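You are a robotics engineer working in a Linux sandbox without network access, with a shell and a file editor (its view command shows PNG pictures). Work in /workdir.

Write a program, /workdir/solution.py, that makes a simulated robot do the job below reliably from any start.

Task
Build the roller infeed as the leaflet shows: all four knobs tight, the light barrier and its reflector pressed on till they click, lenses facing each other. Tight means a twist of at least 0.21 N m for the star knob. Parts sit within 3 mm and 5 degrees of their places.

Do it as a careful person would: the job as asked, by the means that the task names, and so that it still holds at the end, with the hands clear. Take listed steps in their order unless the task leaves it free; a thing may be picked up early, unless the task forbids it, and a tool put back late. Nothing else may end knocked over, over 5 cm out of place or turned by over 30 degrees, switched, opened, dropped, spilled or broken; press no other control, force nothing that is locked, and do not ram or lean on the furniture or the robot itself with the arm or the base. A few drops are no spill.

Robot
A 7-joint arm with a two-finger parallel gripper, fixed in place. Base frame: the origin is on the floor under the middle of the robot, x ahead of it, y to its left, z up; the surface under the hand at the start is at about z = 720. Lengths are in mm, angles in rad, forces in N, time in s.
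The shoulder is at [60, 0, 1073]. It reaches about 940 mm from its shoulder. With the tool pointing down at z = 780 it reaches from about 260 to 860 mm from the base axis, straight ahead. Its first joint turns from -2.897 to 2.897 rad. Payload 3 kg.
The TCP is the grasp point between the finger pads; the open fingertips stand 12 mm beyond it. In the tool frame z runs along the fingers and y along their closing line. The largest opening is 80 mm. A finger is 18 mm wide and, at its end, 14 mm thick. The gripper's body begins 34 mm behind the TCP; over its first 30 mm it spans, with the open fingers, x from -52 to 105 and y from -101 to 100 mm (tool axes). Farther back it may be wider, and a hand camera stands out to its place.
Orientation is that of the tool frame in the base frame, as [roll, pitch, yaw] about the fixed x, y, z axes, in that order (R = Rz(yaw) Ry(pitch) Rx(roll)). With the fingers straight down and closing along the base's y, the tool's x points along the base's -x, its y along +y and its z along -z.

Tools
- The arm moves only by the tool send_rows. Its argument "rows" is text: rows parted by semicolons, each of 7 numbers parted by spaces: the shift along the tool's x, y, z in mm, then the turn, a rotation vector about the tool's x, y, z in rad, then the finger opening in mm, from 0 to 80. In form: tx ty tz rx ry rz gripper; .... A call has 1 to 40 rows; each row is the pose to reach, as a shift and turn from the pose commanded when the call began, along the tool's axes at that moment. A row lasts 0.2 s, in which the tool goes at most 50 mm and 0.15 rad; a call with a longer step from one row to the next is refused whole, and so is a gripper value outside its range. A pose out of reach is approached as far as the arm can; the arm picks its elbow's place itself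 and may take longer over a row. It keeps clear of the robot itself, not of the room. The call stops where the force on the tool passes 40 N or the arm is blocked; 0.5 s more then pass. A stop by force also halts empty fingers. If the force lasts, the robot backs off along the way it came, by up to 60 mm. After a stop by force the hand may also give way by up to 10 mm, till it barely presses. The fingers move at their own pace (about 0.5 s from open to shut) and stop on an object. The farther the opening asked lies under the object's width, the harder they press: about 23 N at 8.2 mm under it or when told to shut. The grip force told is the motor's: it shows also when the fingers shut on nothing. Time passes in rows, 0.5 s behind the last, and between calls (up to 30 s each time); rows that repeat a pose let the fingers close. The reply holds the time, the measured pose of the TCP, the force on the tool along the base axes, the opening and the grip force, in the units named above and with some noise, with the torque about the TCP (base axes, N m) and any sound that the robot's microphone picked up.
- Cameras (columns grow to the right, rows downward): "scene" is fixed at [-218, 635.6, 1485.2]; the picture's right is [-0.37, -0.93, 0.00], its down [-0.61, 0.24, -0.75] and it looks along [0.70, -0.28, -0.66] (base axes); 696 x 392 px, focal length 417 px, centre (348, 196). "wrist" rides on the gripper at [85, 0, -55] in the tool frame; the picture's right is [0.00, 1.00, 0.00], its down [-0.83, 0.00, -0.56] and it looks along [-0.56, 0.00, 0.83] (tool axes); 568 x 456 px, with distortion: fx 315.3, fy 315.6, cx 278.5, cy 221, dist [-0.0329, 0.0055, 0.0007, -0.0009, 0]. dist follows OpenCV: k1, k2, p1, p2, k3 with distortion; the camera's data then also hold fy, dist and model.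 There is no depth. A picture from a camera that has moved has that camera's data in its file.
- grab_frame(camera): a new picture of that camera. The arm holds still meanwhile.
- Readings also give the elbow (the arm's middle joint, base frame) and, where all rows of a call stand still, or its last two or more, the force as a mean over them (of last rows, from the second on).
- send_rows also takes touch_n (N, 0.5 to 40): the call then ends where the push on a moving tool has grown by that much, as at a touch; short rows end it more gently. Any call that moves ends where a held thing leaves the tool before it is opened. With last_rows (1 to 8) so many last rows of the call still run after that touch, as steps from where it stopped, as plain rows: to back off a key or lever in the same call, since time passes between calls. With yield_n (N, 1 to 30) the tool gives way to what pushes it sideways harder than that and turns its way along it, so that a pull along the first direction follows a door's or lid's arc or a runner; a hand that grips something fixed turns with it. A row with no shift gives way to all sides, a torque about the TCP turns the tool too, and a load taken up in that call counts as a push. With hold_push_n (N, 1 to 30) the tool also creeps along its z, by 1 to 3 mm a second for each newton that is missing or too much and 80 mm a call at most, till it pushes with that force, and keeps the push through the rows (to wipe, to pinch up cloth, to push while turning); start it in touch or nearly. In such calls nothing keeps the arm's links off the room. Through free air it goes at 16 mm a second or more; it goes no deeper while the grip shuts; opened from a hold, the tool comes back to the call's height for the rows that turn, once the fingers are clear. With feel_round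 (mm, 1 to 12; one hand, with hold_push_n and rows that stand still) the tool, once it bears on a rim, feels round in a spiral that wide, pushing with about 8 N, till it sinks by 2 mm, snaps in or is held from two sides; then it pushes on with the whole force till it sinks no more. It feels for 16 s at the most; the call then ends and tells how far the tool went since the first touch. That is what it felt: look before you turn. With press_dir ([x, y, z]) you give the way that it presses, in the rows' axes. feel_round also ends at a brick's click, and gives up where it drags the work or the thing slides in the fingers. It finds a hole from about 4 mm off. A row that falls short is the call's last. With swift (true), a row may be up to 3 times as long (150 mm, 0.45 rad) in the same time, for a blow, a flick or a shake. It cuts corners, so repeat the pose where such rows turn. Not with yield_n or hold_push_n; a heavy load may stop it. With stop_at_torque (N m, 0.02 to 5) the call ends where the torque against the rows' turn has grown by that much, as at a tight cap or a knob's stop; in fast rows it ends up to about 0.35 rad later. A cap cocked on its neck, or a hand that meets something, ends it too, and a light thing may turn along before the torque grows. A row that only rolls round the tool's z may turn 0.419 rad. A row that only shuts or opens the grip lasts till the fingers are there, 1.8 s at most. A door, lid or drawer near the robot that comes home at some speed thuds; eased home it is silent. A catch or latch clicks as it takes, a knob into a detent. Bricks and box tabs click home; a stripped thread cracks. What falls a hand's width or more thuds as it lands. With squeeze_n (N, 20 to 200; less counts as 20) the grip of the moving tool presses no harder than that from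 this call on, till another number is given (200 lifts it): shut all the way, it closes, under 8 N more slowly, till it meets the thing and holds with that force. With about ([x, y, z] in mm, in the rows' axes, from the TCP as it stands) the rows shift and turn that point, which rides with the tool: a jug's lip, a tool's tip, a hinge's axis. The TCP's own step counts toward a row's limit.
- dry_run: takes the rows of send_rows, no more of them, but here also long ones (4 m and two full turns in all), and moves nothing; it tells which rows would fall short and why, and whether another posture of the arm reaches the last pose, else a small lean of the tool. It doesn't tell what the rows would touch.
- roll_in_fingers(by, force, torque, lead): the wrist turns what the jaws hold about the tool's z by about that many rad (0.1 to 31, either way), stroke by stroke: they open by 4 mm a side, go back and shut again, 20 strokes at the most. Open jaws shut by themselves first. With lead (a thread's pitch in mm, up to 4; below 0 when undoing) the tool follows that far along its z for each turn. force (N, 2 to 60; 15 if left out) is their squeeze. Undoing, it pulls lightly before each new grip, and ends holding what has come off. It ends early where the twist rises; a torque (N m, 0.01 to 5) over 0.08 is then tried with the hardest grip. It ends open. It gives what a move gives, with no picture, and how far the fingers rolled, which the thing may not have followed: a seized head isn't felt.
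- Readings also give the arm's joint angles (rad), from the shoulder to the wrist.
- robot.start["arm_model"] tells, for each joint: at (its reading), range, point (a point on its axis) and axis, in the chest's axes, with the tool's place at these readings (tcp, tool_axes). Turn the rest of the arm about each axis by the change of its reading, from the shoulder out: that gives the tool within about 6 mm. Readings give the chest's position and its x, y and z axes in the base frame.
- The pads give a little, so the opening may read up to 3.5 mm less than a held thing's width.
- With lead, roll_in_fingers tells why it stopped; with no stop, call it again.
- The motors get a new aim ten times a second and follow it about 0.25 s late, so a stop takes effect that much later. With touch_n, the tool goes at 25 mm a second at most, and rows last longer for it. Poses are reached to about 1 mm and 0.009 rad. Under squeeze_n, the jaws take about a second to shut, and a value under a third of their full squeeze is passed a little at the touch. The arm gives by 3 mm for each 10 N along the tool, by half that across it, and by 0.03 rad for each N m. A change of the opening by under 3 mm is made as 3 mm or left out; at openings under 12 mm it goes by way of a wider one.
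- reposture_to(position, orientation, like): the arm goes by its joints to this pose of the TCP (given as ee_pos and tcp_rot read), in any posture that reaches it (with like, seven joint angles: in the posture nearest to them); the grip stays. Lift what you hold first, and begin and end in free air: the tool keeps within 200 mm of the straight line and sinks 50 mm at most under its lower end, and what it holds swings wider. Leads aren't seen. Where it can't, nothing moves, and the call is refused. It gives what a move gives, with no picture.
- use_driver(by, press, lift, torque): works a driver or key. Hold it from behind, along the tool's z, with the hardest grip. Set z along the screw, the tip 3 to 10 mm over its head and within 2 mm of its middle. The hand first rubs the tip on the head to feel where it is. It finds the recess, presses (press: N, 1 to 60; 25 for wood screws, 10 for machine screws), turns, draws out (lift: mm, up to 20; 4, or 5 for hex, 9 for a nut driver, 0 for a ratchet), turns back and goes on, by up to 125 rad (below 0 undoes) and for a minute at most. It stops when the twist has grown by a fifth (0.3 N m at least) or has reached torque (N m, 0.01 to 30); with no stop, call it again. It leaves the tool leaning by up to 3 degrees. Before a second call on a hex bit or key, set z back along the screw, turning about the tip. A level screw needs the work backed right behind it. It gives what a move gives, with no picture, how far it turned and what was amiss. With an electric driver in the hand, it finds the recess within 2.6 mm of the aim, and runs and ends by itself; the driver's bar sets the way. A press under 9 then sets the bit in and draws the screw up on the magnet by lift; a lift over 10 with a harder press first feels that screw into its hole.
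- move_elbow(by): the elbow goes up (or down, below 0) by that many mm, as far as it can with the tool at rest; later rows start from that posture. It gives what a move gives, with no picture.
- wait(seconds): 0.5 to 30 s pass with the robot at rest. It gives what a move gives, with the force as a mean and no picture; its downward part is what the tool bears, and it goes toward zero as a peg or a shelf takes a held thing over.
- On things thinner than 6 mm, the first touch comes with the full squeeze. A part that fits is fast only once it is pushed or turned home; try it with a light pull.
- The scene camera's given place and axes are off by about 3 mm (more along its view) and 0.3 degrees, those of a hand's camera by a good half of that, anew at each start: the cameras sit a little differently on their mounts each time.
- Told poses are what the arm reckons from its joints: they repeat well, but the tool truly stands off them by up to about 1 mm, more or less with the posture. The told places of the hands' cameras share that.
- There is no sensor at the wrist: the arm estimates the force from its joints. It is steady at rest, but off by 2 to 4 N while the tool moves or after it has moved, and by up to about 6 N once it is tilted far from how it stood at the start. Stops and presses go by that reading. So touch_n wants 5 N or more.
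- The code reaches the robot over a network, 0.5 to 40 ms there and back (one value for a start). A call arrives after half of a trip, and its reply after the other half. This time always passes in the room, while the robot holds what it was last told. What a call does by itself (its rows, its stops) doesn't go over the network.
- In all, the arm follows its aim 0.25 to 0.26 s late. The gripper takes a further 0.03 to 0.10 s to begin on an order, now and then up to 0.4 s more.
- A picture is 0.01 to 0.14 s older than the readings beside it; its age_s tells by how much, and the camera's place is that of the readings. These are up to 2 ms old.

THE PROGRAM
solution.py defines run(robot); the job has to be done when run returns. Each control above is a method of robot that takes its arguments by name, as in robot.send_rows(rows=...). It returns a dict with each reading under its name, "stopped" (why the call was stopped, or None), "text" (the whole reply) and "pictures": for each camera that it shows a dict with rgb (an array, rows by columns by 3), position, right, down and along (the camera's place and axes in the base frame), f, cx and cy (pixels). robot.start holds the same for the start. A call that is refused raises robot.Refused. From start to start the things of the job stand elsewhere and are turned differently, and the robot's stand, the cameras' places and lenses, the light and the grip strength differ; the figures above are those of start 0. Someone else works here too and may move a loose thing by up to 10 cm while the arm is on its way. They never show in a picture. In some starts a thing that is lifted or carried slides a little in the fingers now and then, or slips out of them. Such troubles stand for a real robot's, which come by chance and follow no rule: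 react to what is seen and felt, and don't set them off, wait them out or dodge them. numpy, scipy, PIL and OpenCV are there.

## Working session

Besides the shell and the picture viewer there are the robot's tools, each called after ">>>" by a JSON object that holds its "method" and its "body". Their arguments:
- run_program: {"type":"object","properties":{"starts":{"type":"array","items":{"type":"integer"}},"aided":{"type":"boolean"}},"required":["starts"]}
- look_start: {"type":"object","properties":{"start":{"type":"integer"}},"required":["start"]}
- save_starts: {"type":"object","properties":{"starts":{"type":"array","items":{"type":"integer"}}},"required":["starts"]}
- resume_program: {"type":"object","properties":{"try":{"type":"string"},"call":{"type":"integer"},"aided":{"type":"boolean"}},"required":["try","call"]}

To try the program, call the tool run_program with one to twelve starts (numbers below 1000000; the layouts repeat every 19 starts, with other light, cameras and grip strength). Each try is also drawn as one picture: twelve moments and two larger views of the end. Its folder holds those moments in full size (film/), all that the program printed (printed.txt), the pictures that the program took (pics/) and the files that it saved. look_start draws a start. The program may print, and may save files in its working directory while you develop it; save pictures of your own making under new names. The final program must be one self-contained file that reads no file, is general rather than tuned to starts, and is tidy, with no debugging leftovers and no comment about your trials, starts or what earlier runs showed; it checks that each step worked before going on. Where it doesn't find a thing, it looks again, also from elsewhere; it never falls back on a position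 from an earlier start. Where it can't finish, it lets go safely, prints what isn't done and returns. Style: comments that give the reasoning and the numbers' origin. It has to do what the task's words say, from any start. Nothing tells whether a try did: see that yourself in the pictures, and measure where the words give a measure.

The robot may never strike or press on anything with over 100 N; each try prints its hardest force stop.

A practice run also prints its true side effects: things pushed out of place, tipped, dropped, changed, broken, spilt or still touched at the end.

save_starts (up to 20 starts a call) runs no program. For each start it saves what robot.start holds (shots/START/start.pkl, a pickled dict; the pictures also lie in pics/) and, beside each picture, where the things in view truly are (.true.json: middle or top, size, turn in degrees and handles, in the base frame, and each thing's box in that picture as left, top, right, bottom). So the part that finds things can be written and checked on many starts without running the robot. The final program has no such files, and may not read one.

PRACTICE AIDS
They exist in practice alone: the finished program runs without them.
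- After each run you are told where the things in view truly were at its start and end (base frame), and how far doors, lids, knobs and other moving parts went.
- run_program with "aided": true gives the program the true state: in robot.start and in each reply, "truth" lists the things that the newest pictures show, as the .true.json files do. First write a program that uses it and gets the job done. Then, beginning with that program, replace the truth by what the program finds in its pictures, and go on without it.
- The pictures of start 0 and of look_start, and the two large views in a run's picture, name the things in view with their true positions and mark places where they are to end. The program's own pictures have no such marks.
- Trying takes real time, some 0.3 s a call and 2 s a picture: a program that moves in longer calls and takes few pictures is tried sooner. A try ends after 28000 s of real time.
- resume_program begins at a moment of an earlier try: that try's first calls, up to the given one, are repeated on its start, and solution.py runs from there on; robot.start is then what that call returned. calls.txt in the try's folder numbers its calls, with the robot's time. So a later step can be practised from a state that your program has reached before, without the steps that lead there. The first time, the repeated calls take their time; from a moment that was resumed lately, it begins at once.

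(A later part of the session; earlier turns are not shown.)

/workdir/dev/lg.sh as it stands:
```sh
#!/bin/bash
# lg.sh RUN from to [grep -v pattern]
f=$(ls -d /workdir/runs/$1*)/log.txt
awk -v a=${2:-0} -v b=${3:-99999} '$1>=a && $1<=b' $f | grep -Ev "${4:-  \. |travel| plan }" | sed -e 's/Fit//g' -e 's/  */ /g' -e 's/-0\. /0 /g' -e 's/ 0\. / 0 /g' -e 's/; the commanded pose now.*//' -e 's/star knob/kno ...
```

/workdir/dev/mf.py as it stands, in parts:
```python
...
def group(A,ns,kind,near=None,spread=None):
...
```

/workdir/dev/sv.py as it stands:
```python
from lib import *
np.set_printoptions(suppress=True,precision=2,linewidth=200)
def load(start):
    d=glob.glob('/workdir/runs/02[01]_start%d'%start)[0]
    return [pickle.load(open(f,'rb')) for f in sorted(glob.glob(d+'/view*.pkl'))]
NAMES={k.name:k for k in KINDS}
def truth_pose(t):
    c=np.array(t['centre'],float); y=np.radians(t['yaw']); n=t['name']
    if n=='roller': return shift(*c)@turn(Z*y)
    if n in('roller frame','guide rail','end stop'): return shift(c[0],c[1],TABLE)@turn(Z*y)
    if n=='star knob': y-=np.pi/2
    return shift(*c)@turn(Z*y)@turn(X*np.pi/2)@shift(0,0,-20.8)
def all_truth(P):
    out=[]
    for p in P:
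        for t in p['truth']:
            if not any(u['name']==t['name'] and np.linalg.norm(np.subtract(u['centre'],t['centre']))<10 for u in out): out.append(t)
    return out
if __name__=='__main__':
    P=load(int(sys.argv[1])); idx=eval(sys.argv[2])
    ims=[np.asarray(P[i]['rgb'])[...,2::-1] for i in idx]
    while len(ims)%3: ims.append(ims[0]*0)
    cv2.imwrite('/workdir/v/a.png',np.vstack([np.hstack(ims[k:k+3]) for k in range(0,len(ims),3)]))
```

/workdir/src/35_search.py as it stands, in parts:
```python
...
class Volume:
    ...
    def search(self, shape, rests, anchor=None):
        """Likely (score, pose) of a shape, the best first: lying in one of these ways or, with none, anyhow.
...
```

```bash
cd /workdir; W=200 dev/lg.sh 037_start114 861 905 "travel|  \. |confirm \[(guide|refl|light)|plan \[\[\]" | head -36; W=200 dev/lg.sh 037_start114 114 290 "travel|  \. (repo|send [0-9]+ +\[)|confirm \[(guide|refl|light|star|end)|plan \[\[\]|review|search|find_m|plan \[\[(star|refl|light|guide|end)" | head -70
```

```text
861 DROPPED knob [455. 408. 852.]
870 review [[v865 v868 v870]]  3
870 find_missing [[v865 v868 v870] [[455.1 407.5 720. 0 0. 0 ] [480 480 72]]] -> True [(0.84/180) (0.47/132)]x6 missing []; last [('knob@[470.1 338.3 740.7]', array([-0., -0., -1.]), 'truth off [ 0.1 
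870 search [[455.1 407.5 851.5]]  
870 plan [[knob@[470.1 338.3 740.7] knob@[712.2 294.3 734.1]] seat11] -> [knob@[712.2 294.3 734.1] Move(hold [ 4. 6.93 20.7 1.53 -0.41 -0.41] w41 take 57.4 leave 57.4 goal [678.32 208.96 734.1 1.55 -0
870 plan [[knob@[712.2 294.3 734.1]] seat11] -> [knob@[712.2 294.3 734.1] Move(hold [ 4. 6.93 20.7 1.53 -0.41 -0.41] w41 take 57.4 leave 57.4 goal [678.32 208.96 734.1 1.55 -0.32 -0.32] lean 30 stop)]
872 confirm [knob@[711.4 295.2 733.6] [v872]] -> True [(0.82/104) (0.82/104)]x8 moved [-1.84 -0.82 0.12 -0.01 0.04 -0.03] truth off [-0.6 1.2 -1.4] yaw 126.0 tilt 90
872 plan [[knob@[711.4 295.2 733.6]] seat11] -> [knob@[711.4 295.2 733.6] Move(hold [ 3. 5.2 20.7 1.53 -0.41 -0.41] w41 take 51.4 leave 57.4 goal [677.63 209.24 734.1 1.55 -0.3 -0.3 ] lean 30 stop)] 
874 confirm [knob@[711.4 295.2 733.6] [v872 v874]] -> False [(0.68/223) (0.49/140)]x8 moved [0. 0 0. 0 0. 0.] truth off [-0.6 1.2 -1.4] yaw 126.0 tilt 90
884 confirm [knob@[711.7 294.4 733.6] [v881 v884]] -> True [(0.80/122) (0.80/61)]x8 moved [ 1.34 0.04 0.26 0 -0.03 0 ] truth off [-0.3 0.4 -1.4] yaw 126.0 tilt 90
884 confirm [knob@[469.3 339.3 740.7] [v881]] -> True [(0.93/45) (0.93/42)]x7 moved [ 1.1 0.66 0 0 0. 0 ] truth off [-0.7 2.3 -0.3] yaw -147.0 tilt 180
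884 review [[v879 v881 v884]]  4
884 find_missing [[v879 v881 v884] [[712.16 294.34 720. 0 0. 0 ] [480 480 72]]] -> True missing []; last [('knob@[469.3 339.3 740.7]', array([ 0., -0., -1.]), 'truth off [-0.7 2.3 -0.3] yaw -147.0 til
884 search [[712.16 294.34 734.1 ]]  
884 plan [[knob@[469.3 339.3 740.7] knob@[711.7 294.4 733.6]] seat11] -> [knob@[711.7 294.4 733.6] Move(hold [ 3. 5.2 20.7 -0.52 -1.93 1.93] w41 take 51.4 leave 57.4 goal [678.16 209.02 734.1 1.55 -0.
884 plan [[knob@[711.7 294.4 733.6]] seat11] -> [knob@[711.7 294.4 733.6] Move(hold [ 3. 5.2 20.7 -0.52 -1.93 1.93] w41 take 51.4 leave 57.4 goal [678.16 209.02 734.1 1.55 -0.32 -0.32] lean 30 stop)] 
887 confirm [knob@[711.7 294.4 733.6] [v887]] -> False [(0.00/0) (0.00/0)]x8 moved [0. 0 0. 0 0. 0.] truth off [-0.3 0.4 -1.4] yaw 126.0 tilt 90
895 review [[v890 v892 v895]]  3
895 find_missing [[v890 v892 v895] [[711.71 294.41 720. 0 0. 0 ] [480 480 72]]] -> True [(0.78/129) (0.29/112)]x6 missing []; last [('knob@[711.8 294.3 734.1]', array([-0., 1., 0.]), 'truth off [-0.2 
895 search [[711.71 294.41 733.56]]  
895 plan [[knob@[469.3 339.3 740.7] knob@[711.8 294.3 734.1]] seat11] -> [knob@[711.8 294.3 734.1] Move(hold [ 4.24 4.24 20.7 -0.73 -1.76 1.76] w41 take 51.4 leave 57.4 goal [577.59 180.56 734.1 1.41 
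895 plan [[knob@[711.8 294.3 734.1]] seat11] -> [knob@[711.8 294.3 734.1] Move(hold [ 4.24 4.24 20.7 -0.73 -1.76 1.76] w41 take 51.4 leave 57.4 goal [577.59 180.56 734.1 1.41 -0.9 1.06] lean 27 stop)]
898 confirm [knob@[711.8 294.3 734.1] [v898]] -> False [(0.00/0) (0.00/0)]x8 moved [0. 0 0. 0 0. 0.] truth off [-0.2 0.3 -0.9] yaw 126.0 tilt 90
114 DROPPED roller [497. 414. 821.]
115 . send 6 {'touch_n': 15} [498.1, 413.0, 856.0] F [0.4, 0.1, 1.0] Tz 0.15 gap 49.3 q3 -0.21 
124 confirm [roller@[193.1 463.9 741. ] [v121]] -> True [(0.87/62) (0.83/63)]x8 moved [-0.02 -0.24 0 0 0 0 ] truth off [-0.9 0.9 0 ] yaw 44.0 tilt 0
124 confirm [roller@[229.1 498.6 741. ] [v121]] -> True [(0.88/59) (0.87/61)]x8 moved [ 0.01 0 0 0 0 0 ] truth off [-0.9 0.6 0 ] yaw 44.0 tilt 0
124 confirm [roller@[466.2 727.6 735. ] [v121]] -> True [(0.89/57) (0.89/56)]x8 moved [ 0.27 0.19 0 0 0 0 ] truth off [ 0.2 0.6 0 ] yaw -12.0 tilt 0
124 plan [[roller@[412.2 354.1 741. ] roller@[466.2 727.6 735. ] roller@[229.1 498.6 741. ] roller@[193.1 463.9 741. ]] seat2] -> [roller@[412.2 354.1 741. ] Move(hold [ 0 0. 8. 2.22 -2.22 0 ] w30 tak
124 plan [[roller@[412.2 354.1 741. ]] seat2] -> [roller@[412.2 354.1 741. ] Move(hold [ 0 0. 8. 2.22 -2.22 0 ] w30 take 46 leave 36 goal [545.71 421.48 756.95 0 0. 2.36] lean 0 SEAT)] 
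126 confirm [roller@[411.3 355.2 735. ] [v126]] -> True [(0.86/133) (0.81/128)]x8 moved [ 0.04 1.43 -6. 0 0. 0 ] truth off [-1.7 1.2 -4. ] yaw -139.0 tilt 33
126 plan [[roller@[411.3 355.2 735. ]] seat2] -> [roller@[411.3 355.2 735. ] Move(hold [ 0 -22. 8. 2.22 -2.22 0 ] w30 take 46 leave 36 goal [545.71 421.48 756.95 0 0 -0.78] lean 0 SEAT)] 
128 confirm [roller@[412. 354.4 737.9] [v126 v128]] -> True [(0.85/284) (0.87/151)]x8 moved [-0.07 -1.03 2.91 -0.01 -0.03 0 ] truth off [-1. 0.4 -1.1] yaw -139.0 tilt 33
129 . send 8 {'touch_n': 8} [426.3, 337.9, 745.6] F [-0.2, -0.1, 0.0] Tz 0.44 gap 46.1 q3 -0.03 
130 . send 3 {'squeeze_n': 200} [426.2, 337.9, 745.8] F [-0.9, -1.0, 1.2] Tz 0.43 gap 33.1 q3 -0.04 
132 . send 6 {'touch_n': 15} [425.3, 337.7, 780.7] F [-0.5, -0.4, -0.7] Tz 0.09 gap 42.8 q3 -0.05 
140 confirm [roller@[413.1 355.8 737.9] [v138 v136 v140]] -> True [(0.87/272) (0.94/110)]x8 moved [ 1.82 0.33 -0.05 0 0 0 ] truth off [-0.9 -0.2 -1.1] yaw -139.0 tilt 35
140 plan [[roller@[413.1 355.8 737.9] roller@[466.2 727.6 735. ] roller@[229.1 498.6 741. ] roller@[193.1 463.9 741. ]] seat2] -> [roller@[413.1 355.8 737.9] Move(hold [ 0 -22. 4. 2.22 2.22 0 ] w30 ta
140 plan [[roller@[413.1 355.8 737.9]] seat2] -> [roller@[413.1 355.8 737.9] Move(hold [ 0 -22. 4. 2.22 2.22 0 ] w30 take 46 leave 36 goal [545.5 421.32 756.94 0 0. 2.36] lean 0 SEAT)] 
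143 confirm [roller@[414.2 355. 737.9] [v143]] -> True [(0.81/131) (0.83/131)]x8 moved [ 0.24 -1.34 -0.02 0 0 0 ] truth off [ 0.2 -1. -1.1] yaw -139.0 tilt 35
143 plan [[roller@[414.2 355. 737.9]] seat2] -> [roller@[414.2 355. 737.9] Move(hold [ 0 -22. 4. 2.22 2.22 0 ] w30 take 46 leave 36 goal [545.5 421.32 756.94 0 0. 2.36] lean 0 SEAT)] 
145 confirm [roller@[413.1 355.6 741. ] [v143 v145]] -> True [(0.83/310) (0.82/180)]x8 moved [-0.34 1.14 3.11 0.01 0.03 0 ] truth off [-0.9 -0.4 2. ] yaw -139.0 tilt 35
146 . send 8 {'touch_n': 8} [427.1, 338.4, 744.8] F [1.1, -0.4, 0.0] Tz 0.31 gap 46.1 q3 -0.02 
147 . send 3 {'squeeze_n': 200} [427.0, 338.2, 744.8] F [1.3, 1.1, -2.0] Tz 0.29 gap 33.1 q3 -0.02 
149 . send 6 {'touch_n': 15} [427.2, 338.5, 779.4] F [0.5, 0.6, 0.1] Tz 0.08 gap 43.2 q3 -0.03 
157 confirm [roller@[193.2 463.7 741. ] [v157 v154]] -> True [(0.86/132) (0.83/66)]x8 moved [-0.1 -0.18 0 0 0 0 ] truth off [-0.8 0.7 0 ] yaw 44.0 tilt 0
157 confirm [roller@[229.1 498.2 741. ] [v157 v154]] -> True [(0.86/134) (0.85/65)]x8 moved [-0.29 -0.27 0 0 0 0 ] truth off [-0.9 0.2 0 ] yaw 44.0 tilt 0
157 confirm [roller@[413.8 356.6 738.9] [v152 v154 v157]] -> True [(0.87/290) (0.95/110)]x8 moved [ 1.22 0.27 -2.06 0 0.01 0 ] truth off [-0.2 0.6 -0.1] yaw -139.0 tilt 36
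157 plan [[roller@[413.8 356.6 738.9] roller@[466.2 727.6 735. ] roller@[229.1 498.2 741. ] roller@[193.2 463.7 741. ]] seat2] -> [roller@[413.8 356.6 738.9] Move(hold [ 0 0. 4. 2.22 -2.22 0 ] w30 tak
157 plan [[roller@[413.8 356.6 738.9]] seat2] -> [roller@[413.8 356.6 738.9] Move(hold [ 0 0. 4. 2.22 -2.22 0 ] w30 take 46 leave 36 goal [545.62 421.36 756.95 0 0. 2.36] lean 0 SEAT)] 
159 confirm [roller@[413.7 356.6 738.9] [v159]] -> True [(0.82/131) (0.84/135)]x8 moved [-0.13 0.12 0 0 0 0 ] truth off [-0.3 0.6 -0.1] yaw -139.0 tilt 36
159 plan [[roller@[413.7 356.6 738.9]] seat2] -> [roller@[413.7 356.6 738.9] Move(hold [ 0 0. 4. 2.22 -2.22 0 ] w30 take 46 leave 36 goal [545.62 421.36 756.95 0 0. 2.36] lean 0 SEAT)] 
161 confirm [roller@[413.8 356.7 738.9] [v159 v161]] -> True [(0.81/305) (0.79/173)]x8 moved [ 0.19 -0.02 0 0 0 0 ] truth off [-0.2 0.7 -0.1] yaw -139.0 tilt 36
162 . send 9 {'touch_n': 8} [413.1, 356.6, 743.3] F [0.8, -1.1, -1.4] Tz 0.35 gap 46.1 q3 -0.04 
163 . send 3 {'squeeze_n': 200} [413.2, 356.8, 743.3] F [0.7, -1.2, -2.1] Tz 0.34 gap 33.5 q3 -0.04 
165 . send 6 {'touch_n': 15} [409.1, 353.3, 777.5] F [-0.6, 1.0, -2.2] Tz 0.19 gap 43.6 q3 -0.07 
175 confirm [roller@[193.1 463.8 741. ] [v169 v171]] -> True [(0.90/132) (0.86/63)]x8 moved [ 0.01 0.21 0 0 0 0 ] truth off [-0.9 0.8 0 ] yaw 44.0 tilt 0
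175 confirm [roller@[229.2 498.4 741. ] [v169 v171]] -> True [(0.88/142) (0.87/67)]x8 moved [ 0.18 0.03 0 0 0 0. ] truth off [-0.8 0.4 0 ] yaw 44.0 tilt 0
175 confirm [roller@[466. 727.7 735. ] [v169]] -> True [(0.88/52) (0.88/52)]x8 moved [-0.19 0.03 0 0 0 0 ] truth off [ 0 0.7 0 ] yaw -12.0 tilt 0
175 confirm [roller@[416.3 358.8 738.9] [v169 v171 v175]] -> True [(0.86/320) (0.85/120)]x8 moved [ 3.23 0.05 0.03 0 0 0.01] truth off [-0.7 0.8 -0.1] yaw -139.0 tilt 36
175 plan [[roller@[416.3 358.8 738.9] roller@[466. 727.7 735. ] roller@[229.2 498.4 741. ] roller@[193.1 463.8 741. ]] seat2] -> [roller@[416.3 358.8 738.9] Move(hold [ 0 -44. 8. 2.22 -2.22 0 ] w30 ta
175 plan [[roller@[416.3 358.8 738.9]] seat2] -> [roller@[416.3 358.8 738.9] Move(hold [ 0 -44. 8. 2.22 -2.22 0 ] w30 take 46 leave 36 goal [545.71 421.4 756.95 0 0 -0.78] lean 0 SEAT)] 
177 confirm [roller@[416.1 358.9 738.9] [v177]] -> True [(0.83/130) (0.83/131)]x8 moved [-0.08 0.2 0 0 0 0 ] truth off [-0.9 0.9 -0.1] yaw -139.0 tilt 36
177 plan [[roller@[416.1 358.9 738.9]] seat2] -> [roller@[416.1 358.9 738.9] Move(hold [ 0 -44. 8. 2.22 -2.22 0 ] w30 take 46 leave 36 goal [545.71 421.4 756.95 0 0 -0.78] lean 0 SEAT)] 
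179 confirm [roller@[416.1 358.9 738.9] [v177 v179]] -> True [(0.88/325) (0.90/171)]x8 moved [ 0.03 0 0 0 0 0 ] truth off [-0.9 0.9 -0.1] yaw -139.0 tilt 36
180 . send 9 {'touch_n': 8} [445.5, 325.8, 747.3] F [-0.2, 0.5, 0.3] Tz 0.34 gap 45.4 q3 -0.12 
181 . send 3 {'squeeze_n': 200} [445.3, 325.3, 747.9] F [-0.1, -1.3, 3.0] Tz 0.4 gap 32.8 q3 -0.12 
182 . send 4 {'touch_n': 12} [445.4, 325.3, 760.1] F [1.4, -0.5, -4.0] Tz 0.0 gap 32.8 q3 -0.13 
182 lift [14 Move(hold [ 0 -44. 8. 2.22 -2.22 0 ] w30 take 46 leave 36 goal [545.71 421.4 756.95 0 0 -0.78] lean 0 SEAT)] -> True 
184 see_hold [v184]  [(0.71/180) (0.71/179)]x2 slid [ 0.08 -1.03 0.19 0 0 0 ] truth off [-0.5 0.7 0.5] yaw 136.0 tilt 40
184 frame_in [v184] -> [573.08 394.15 720.11 0 0 -0.78] [(0.78/498) (0.78/498)]x1 d [-0.38 -0.03 0.16 0.04 0.79 1.79]
185 . send 5 {'touch_n': 15} [513.9, 391.3, 794.2] F [1.0, -1.5, -1.2] Tz 0.41 gap 32.8 q3 -0.40 
186 see_hold [v186]  [(0.73/178) (0.72/179)]x2 slid [0 -0.33 -0.01 0 0 0 ] truth off [0 0.8 0.7] yaw 136.0 tilt 40
186 frame_in [v186] -> [573.41 393.32 720.24 0 0 -0.78] [(0.79/439) (0.79/439)]x1 d [ 0.45 -0.39 0.3 -2.13 2.65 2.96]
187 . send 2 {'touch_n': 15} [514.2, 390.2, 794.0] F [0.3, -0.3, -1.0] Tz 0.28 gap 32.8 q3 -0.40 
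188 . send 18 {'touch_n': 6} [514.2, 390.3, 793.9] F [0.1, -0.4, -1.3] Tz 0.34 gap 32.8 q3 -0.40 stopped in row 3: touch
189 . send 18 {'touch_n': 6} [514.2, 390.3, 793.9] F [0.2, -0.3, -2.6] Tz 0.24 gap 32.8 q3 -0.40 stopped in row 3: touch
189 lower [[545.81 420.71 757.36 0 0 -0.78] 0]  off [ 0.16 0.32 28.05 0 0 0 ]
190 . send 3 {'hold_push_n': 10, 'feel_round': 3} [514.5, 394.1, 794.0] F [-1.6, -0.5, 8.5] Tz 0.21 gap 32.8 q3 -0.36 
190 feel_in [10] -> False 
191 . send 6 {'touch_n': 12} [514.9, 393.2, 814.7] F [0.7, 0.5, -4.3] Tz 0.06 gap 32.8 q3 -0.38 
191 lift [24 Move(hold [ 0 -44. 8. 2.22 -2.22 0 ] w30 take 46 leave 36 goal [545.71 421.4 756.95 0 0 -0.78] lean 0 SEAT)] -> True 
191 plan [[roller@[546.8 423.9 805.9]] seat2 0] -> [roller@[546.8 423.9 805.9] Move(hold [ -1.36 -44.25 8.46 2.22 -2.22 0 ] w30 take None leave 36 goal [545.71 421.4 756.95 0 0 -0.78] lean 0 SEAT)] 
193 see_hold [v193]  [(0.74/178) (0.74/179)]x2 slid [ 0.21 0.08 0.54 0 0 0 ] truth off [0.2 0.6 0.1] yaw 136.0 tilt 39
193 frame_in [v193] -> [573.2 393.88 719.98 0 0 -0.78] [(0.77/493) (0.77/493)]x1 d [-0.1 -0.13 0.04 -0.75 0.52 0.99]
194 . send 5 {'touch_n': 15} [513.4, 390.9, 794.4] F [-0.4, 0.3, -2.2] Tz 0.2 gap 32.8 q3 -0.35 
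195 see_hold [v195]  [(0.69/180) (0.30/151)]x12 slid [-0.04 0.13 -0.01 0 0 0 ] truth off [-0.8 0.4 0.5] yaw 135.0 tilt 39
195 frame_in [v195] -> [573.13 393.54 720.04 0 0 -0.78] [(0.77/447) (0.77/447)]x1 d [ 0.09 -0.43 0.1 -2.23 2.51 2.23]
196 . send 2 {'touch_n': 15} [513.4, 390.9, 794.5] F [-0.2, 0.0, -2.4] Tz 0.21 gap 32.8 q3 -0.35 
197 . send 18 {'touch_n': 6} [514.1, 390.6, 794.4] F [-0.6, 0.0, -1.2] Tz 0.38 gap 32.8 q3 -0.35 stopped in row 3: touch
198 . send 18 {'touch_n': 6} [514.2, 390.8, 794.3] F [0.3, -0.3, -0.2] Tz 0.17 gap 32.8 q3 -0.35 stopped in row 3: touch
198 lower [[545.54 420.96 757.15 0 0 -0.78] 0]  off [ 0.09 0.52 28.18 0 0 0 ]
199 . send 3 {'hold_push_n': 10, 'feel_round': 3} [512.2, 392.7, 794.2] F [-1.6, -0.2, 9.1] Tz 0.3 gap 32.8 q3 -0.32 
```

```bash
cd /workdir/dev; python rv.py 037_start114 "[126,128,184,874,887,898]" 1.15 raw;  W=160 ./lg.sh 037_start114 872 898 "confirm|plan|review|search|find_m" | head -40
```

```text
873 . send 7 [724.4, 278.6, 768.4] F [1.4, -0.5, -0.3] Tz 0.15 gap 50.8 q3 0.28 
873 travel [[725.24 278.49 768.38 -2.54 1.23 0.73]]  err [-0.5 0.5 0.31 -1.35 -4.5 -3.12]
875 . send 6 {'touch_n': 15} [737.0, 264.0, 798.2] F [1.6, -0.8, -1.0] Tz 0.1 gap 50.8 q3 0.28 
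876 . send 23 [661.0, 311.6, 932.7] F [1.7, 0.7, -1.8] Tz 0.27 gap 50.8 q3 -0.35 
876 travel [[660.95 312.14 933.28 -0.52 -3. -0.03]]  err [-0.29 -0.49 0.5 1.4 2.96 1.95]
877 . repo 1 [660.4, 312.4, 933.3] F [0.0, 0.8, -0.9] Tz 0.25 gap 50.8 q3 0.02 
878 . send 3 [660.4, 312.4, 933.2] F [0.1, 1.0, -0.7] Tz 0.25 gap 79.9 q3 0.02 
880 . send 16 [701.1, 240.4, 932.9] F [2.5, 0.0, -0.8] Tz 0.37 gap 79.9 q3 0.23 
880 travel [[701.1 241.27 933.28 1.93 -2.38 0.09]]  err [ 0.5 -0.18 0.45 -3.57 -4.5 -0.23]
882 . send 21 [757.9, 323.9, 933.4] F [1.7, 1.0, -1.9] Tz 0.32 gap 79.9 q3 0.62 
882 travel [[757.4 324.21 933.28 -2.98 -0.89 -0.14]]  err [ 0.26 0.5 -0.1 4.5 3.97 3.34]
883 . repo 1 [757.7, 324.6, 933.6] F [1.9, 0.5, -1.8] Tz 0.26 gap 79.9 q3 0.05 
885 . send 40 [701.3, 306.5, 836.2] F [2.1, 0.4, -1.7] Tz 0.29 gap 79.9 q3 -0.67 
885 travel [[701.71 307.24 837.17 -1.39 -2.77 -0.03]]  err [-0.39 -0.5 0.5 -4.5 -2.03 -3.45]
886 . repo 1 [701.1, 306.3, 836.6] F [0.4, 0.3, 0.1] Tz 0.16 gap 79.9 q3 0.01 
888 . send 6 {'touch_n': 15} [702.5, 305.7, 871.5] F [1.5, 0.6, -1.2] Tz 0.1 gap 79.9 q3 0.01 
889 . send 6 [709.0, 349.0, 933.7] F [1.7, 1.1, -2.0] Tz 0.23 gap 79.9 q3 -0.07 
889 travel [[708.81 348.55 933.28 -2.12 -2.22 -0.1 ]]  err [ 0.48 0.21 -0.38 1.78 4.5 -1.87]
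891 . send 16 [658.6, 284.6, 933.6] F [2.0, 0.8, 0.6] Tz 0.27 gap 79.9 q3 0.18 
891 travel [[658.39 284.56 933.28 0.27 -3.03 0.01]]  err [-0.18 0 -0.34 -3.59 -1.04 -0.06]
893 . send 26 [766.1, 290.6, 933.1] F [2.2, 0.0, -1.3] Tz 0.29 gap 79.9 q3 0.57 
893 travel [[765.76 290.3 933.28 3.13 -0.13 0.15]]  err [ 0.29 -0.32 0.2 1.68 3.96 -0.88]
894 . repo 1 [765.9, 290.6, 933.1] F [1.2, -0.5, -2.7] Tz 0.34 gap 79.9 q3 -0.03 
896 . send 35 [701.6, 307.2, 837.2] F [1.4, 0.2, -1.0] Tz 0.37 gap 79.9 q3 -0.63 
896 travel [[701.8 307.14 837.71 -1.39 -2.77 -0.03]]  err [ 0.15 -0.12 0.5 1.69 -2.05 -2.11]
897 . repo 1 [702.4, 307.0, 838.1] F [-0.7, -0.7, -0.7] Tz 0.18 gap 79.9 q3 0.02 
```

View /workdir/v/a.png

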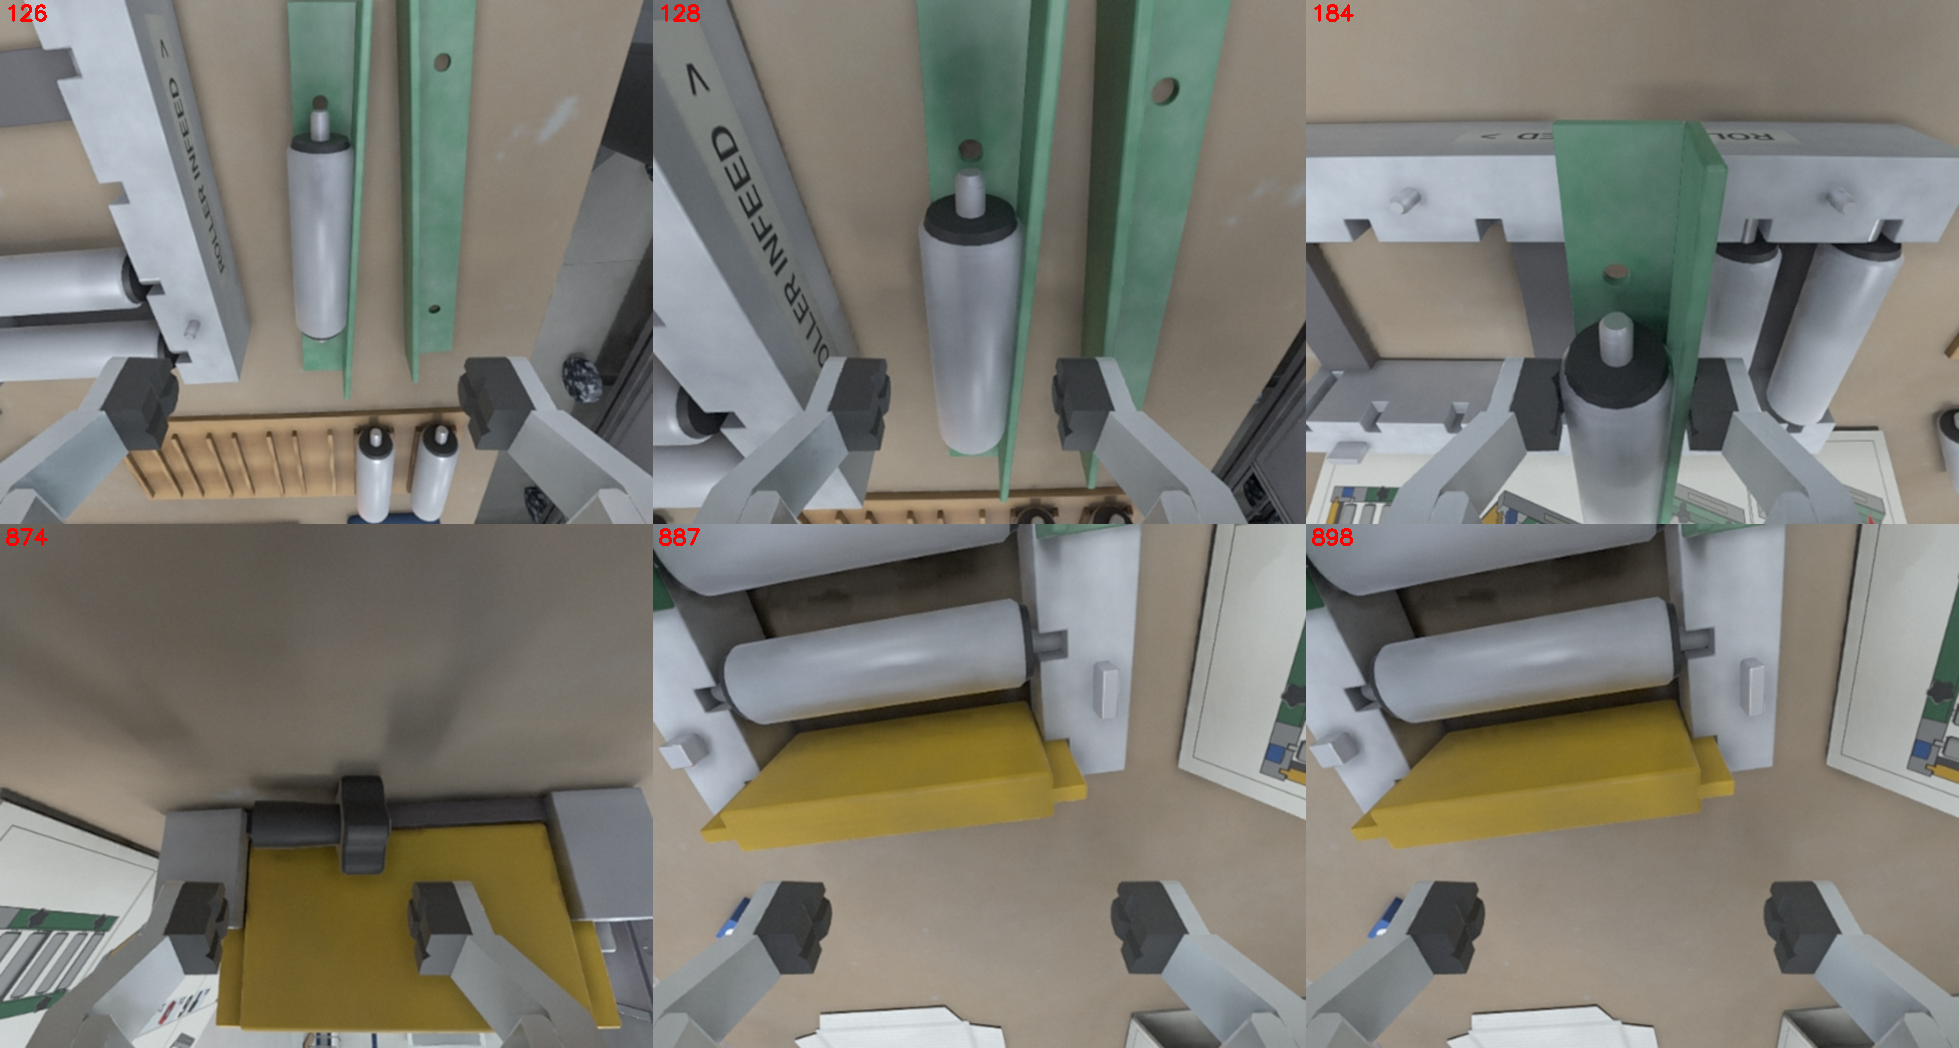

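```bash
cd /workdir; python - <<'E'
import glob,re,collections,numpy as np
R=[]
for f in glob.glob('/workdir/runs/03*/log.txt')+glob.glob('/workdir/runs/029*/log.txt'):
    for l in open(f):
        m=re.search(r' confirm \[([a-z ]+)@.*?\] \[([v\d ]+)\]\] -> (True|False) \[Fit\(([\d.]+)/(\d+)\) Fit\(([\d.]+)/(\d+)\)\].*truth off \[([^\]]*)\]',l)
        if m:
            off=np.linalg.norm([float(x) for x in m.group(8).split()])
            R.append((f.split('/')[-2],l.split()[0],m.group(1),m.group(3),float(m.group(6)),int(m.group(7)),off))
print(len(R))
print('false but near'); 
for r in R:
    if r[3]=='False' and r[6]<4: print('  ',*r[:6],round(r[6],1))
print('false far, high share')
for r in R:
    if r[3]=='False' and r[6]>=4 and r[4]>0.36: print('  ',*r[:6],round(r[6],1))
print('true far')
for r in R:
    if r[3]=='True' and r[6]>=5 : print('  ',*r[:6],round(r[6],1))
E
```

```text
4852
false but near
   036_start103 239 reflector False 0.32 60 2.9
   034_start97 235 star knob False 0.51 51 1.2
   036_start100 819 reflector False 0.0 0 0.3
   037_start114 874 star knob False 0.49 140 1.9
   037_start114 887 star knob False 0.0 0 1.5
   037_start114 898 star knob False 0.0 0 1.0
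   037_start114 910 star knob False 0.0 0 1.7
   037_start114 921 star knob False 0.0 0 0.9
   037_start114 932 star knob False 0.0 0 1.0
   037_start114 946 star knob False 0.0 0 1.0
   037_start114 959 star knob False 0.0 0 0.9
   037_start114 973 star knob False 0.0 0 1.1
   037_start114 984 star knob False 0.0 0 0.9
   037_start114 996 star knob False 0.0 0 0.9
   037_start114 1008 star knob False 0.0 0 1.1
   037_start115 926 star knob False 0.54 57 1.4
   037_start115 954 star knob False 0.49 57 0.8
   037_start113 594 guide rail False 0.54 56 0.5
   037_start110 71 roller False 0.38 79 1.6
   037_start109 306 star knob False 0.43 67 2.7
   031_start97 199 guide rail False 0.52 282 2.3
   031_start97 311 guide rail False 0.29 306 3.0
false far, high share
   037_start112 228 guide rail False 0.77 396 21.5
   037_start115 798 star knob False 0.41 71 16.8
   037_start113 556 end stop False 0.49 320 92.3
   035_start97 222 guide rail False 0.53 339 30.5
   030_start14 130 roller False 0.4 127 35.6
   036_start105 432 roller False 0.53 178 192.8
   036_start105 628 guide rail False 0.74 320 22.8
   036_start105 637 guide rail False 0.56 403 22.8
   036_start102 384 roller False 0.5 110 244.9
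   031_start97 257 guide rail False 0.51 251 33.9
   031_start97 270 guide rail False 0.45 287 6.9
true far
   034_start97 207 guide rail True 0.99 387 14.8
   034_start97 209 guide rail True 0.78 286 14.8
   034_start97 276 guide rail True 0.82 310 7.6
   034_start97 285 guide rail True 0.8 306 7.1
   034_start97 292 guide rail True 0.83 241 7.3
   034_start97 294 guide rail True 0.77 297 7.4
   034_start97 301 guide rail True 0.82 240 7.5
   034_start97 303 guide rail True 0.8 301 7.3
   034_start97 312 guide rail True 0.8 308 7.1
   034_start97 322 guide rail True 0.81 308 7.0
   034_start97 331 guide rail True 0.82 306 7.3
   034_start97 338 guide rail True 0.83 241 7.4
   034_start97 340 guide rail True 0.81 299 7.4
   034_start97 349 guide rail True 0.83 307 7.6
   034_start97 358 guide rail True 0.81 307 7.3
   034_start97 365 guide rail True 0.83 241 7.5
   034_start97 368 guide rail True 0.79 301 7.5
   034_start97 377 guide rail True 0.81 308 7.1
   037_start112 209 guide rail True 0.93 467 21.5
   037_start112 230 guide rail True 0.85 309 13.5
   037_start112 232 guide rail True 0.84 328 9.5
   036_start100 140 roller True 0.83 41 10.0
   037_start114 252 roller True 0.67 30 24.0
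   037_start115 539 star knob True 1.0 35 5.0
   037_start113 619 guide rail True 0.56 134 11.5
   037_start113 640 guide rail True 0.78 139 13.6
   035_start97 205 star knob True 0.92 24 351.9
   035_start97 205 star knob True 0.84 38 147.9
   035_start97 205 star knob True 0.82 28 264.6
   037_start110 148 end stop True 0.87 90 6.5
   037_start110 148 star knob True 0.87 30 5.9
   037_start110 148 reflector True 1.0 23 6.4
   037_start110 166 reflector True 0.96 25 5.3
   030_start14 202 guide rail True 0.9 411 5.2
   036_start105 70 roller True 0.88 59 9.6
   036_start105 105 roller True 0.86 69 8.0
   036_start105 377 end stop True 0.75 65 5.1
   036_start105 423 end stop True 0.68 62 5.5
   036_start105 471 end stop True 0.77 65 5.5
   036_start105 625 guide rail True 0.95 495 22.8
   036_start102 158 roller True 0.9 68 9.2
   036_start102 210 roller True 0.88 58 10.1
   036_start102 375 roller True 0.73 176 244.9
   036_start102 663 guide rail True 0.86 200 9.5
   036_start102 691 guide rail True 0.83 199 7.2
   036_start102 698 guide rail True 0.87 195 9.8
   036_start102 768 guide rail True 0.87 198 10.2
   030_start0 70 roller True 0.65 40 5.3
   030_start12 54 roller True 0.85 171 6.2
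   030_start12 71 roller True 0.82 171 6.2
   030_start12 122 roller True 0.81 170 6.3
   030_start12 605 star knob True 0.59 132 8.2
   030_start12 608 star knob True 0.73 92 5.4
   030_start12 617 star knob True 0.88 50 5.3
   030_start12 619 star knob True 0.74 92 5.4
   030_start12 630 star knob True 0.79 89 5.4
   030_start12 639 star knob True 0.88 50 5.3
   030_start12 639 reflector True 0.98 51 5.3
   030_start12 641 star knob True 0.75 92 5.2
   030_start12 652 star knob True 0.82 90 5.8
   030_start12 685 star knob True 0.78 89 6.1
   030_start12 696 star knob True 0.76 90 5.2
   030_start12 751 star knob True 0.76 88 5.3
   031_start97 207 light barrier True 0.83 18 7.6
   031_start97 252 guide rail True 0.65 327 21.0
   031_start97 255 guide rail True 0.78 399 33.9
   031_start97 268 guide rail True 0.79 492 6.9
   031_start97 322 guide rail True 0.77 227 14.0
```

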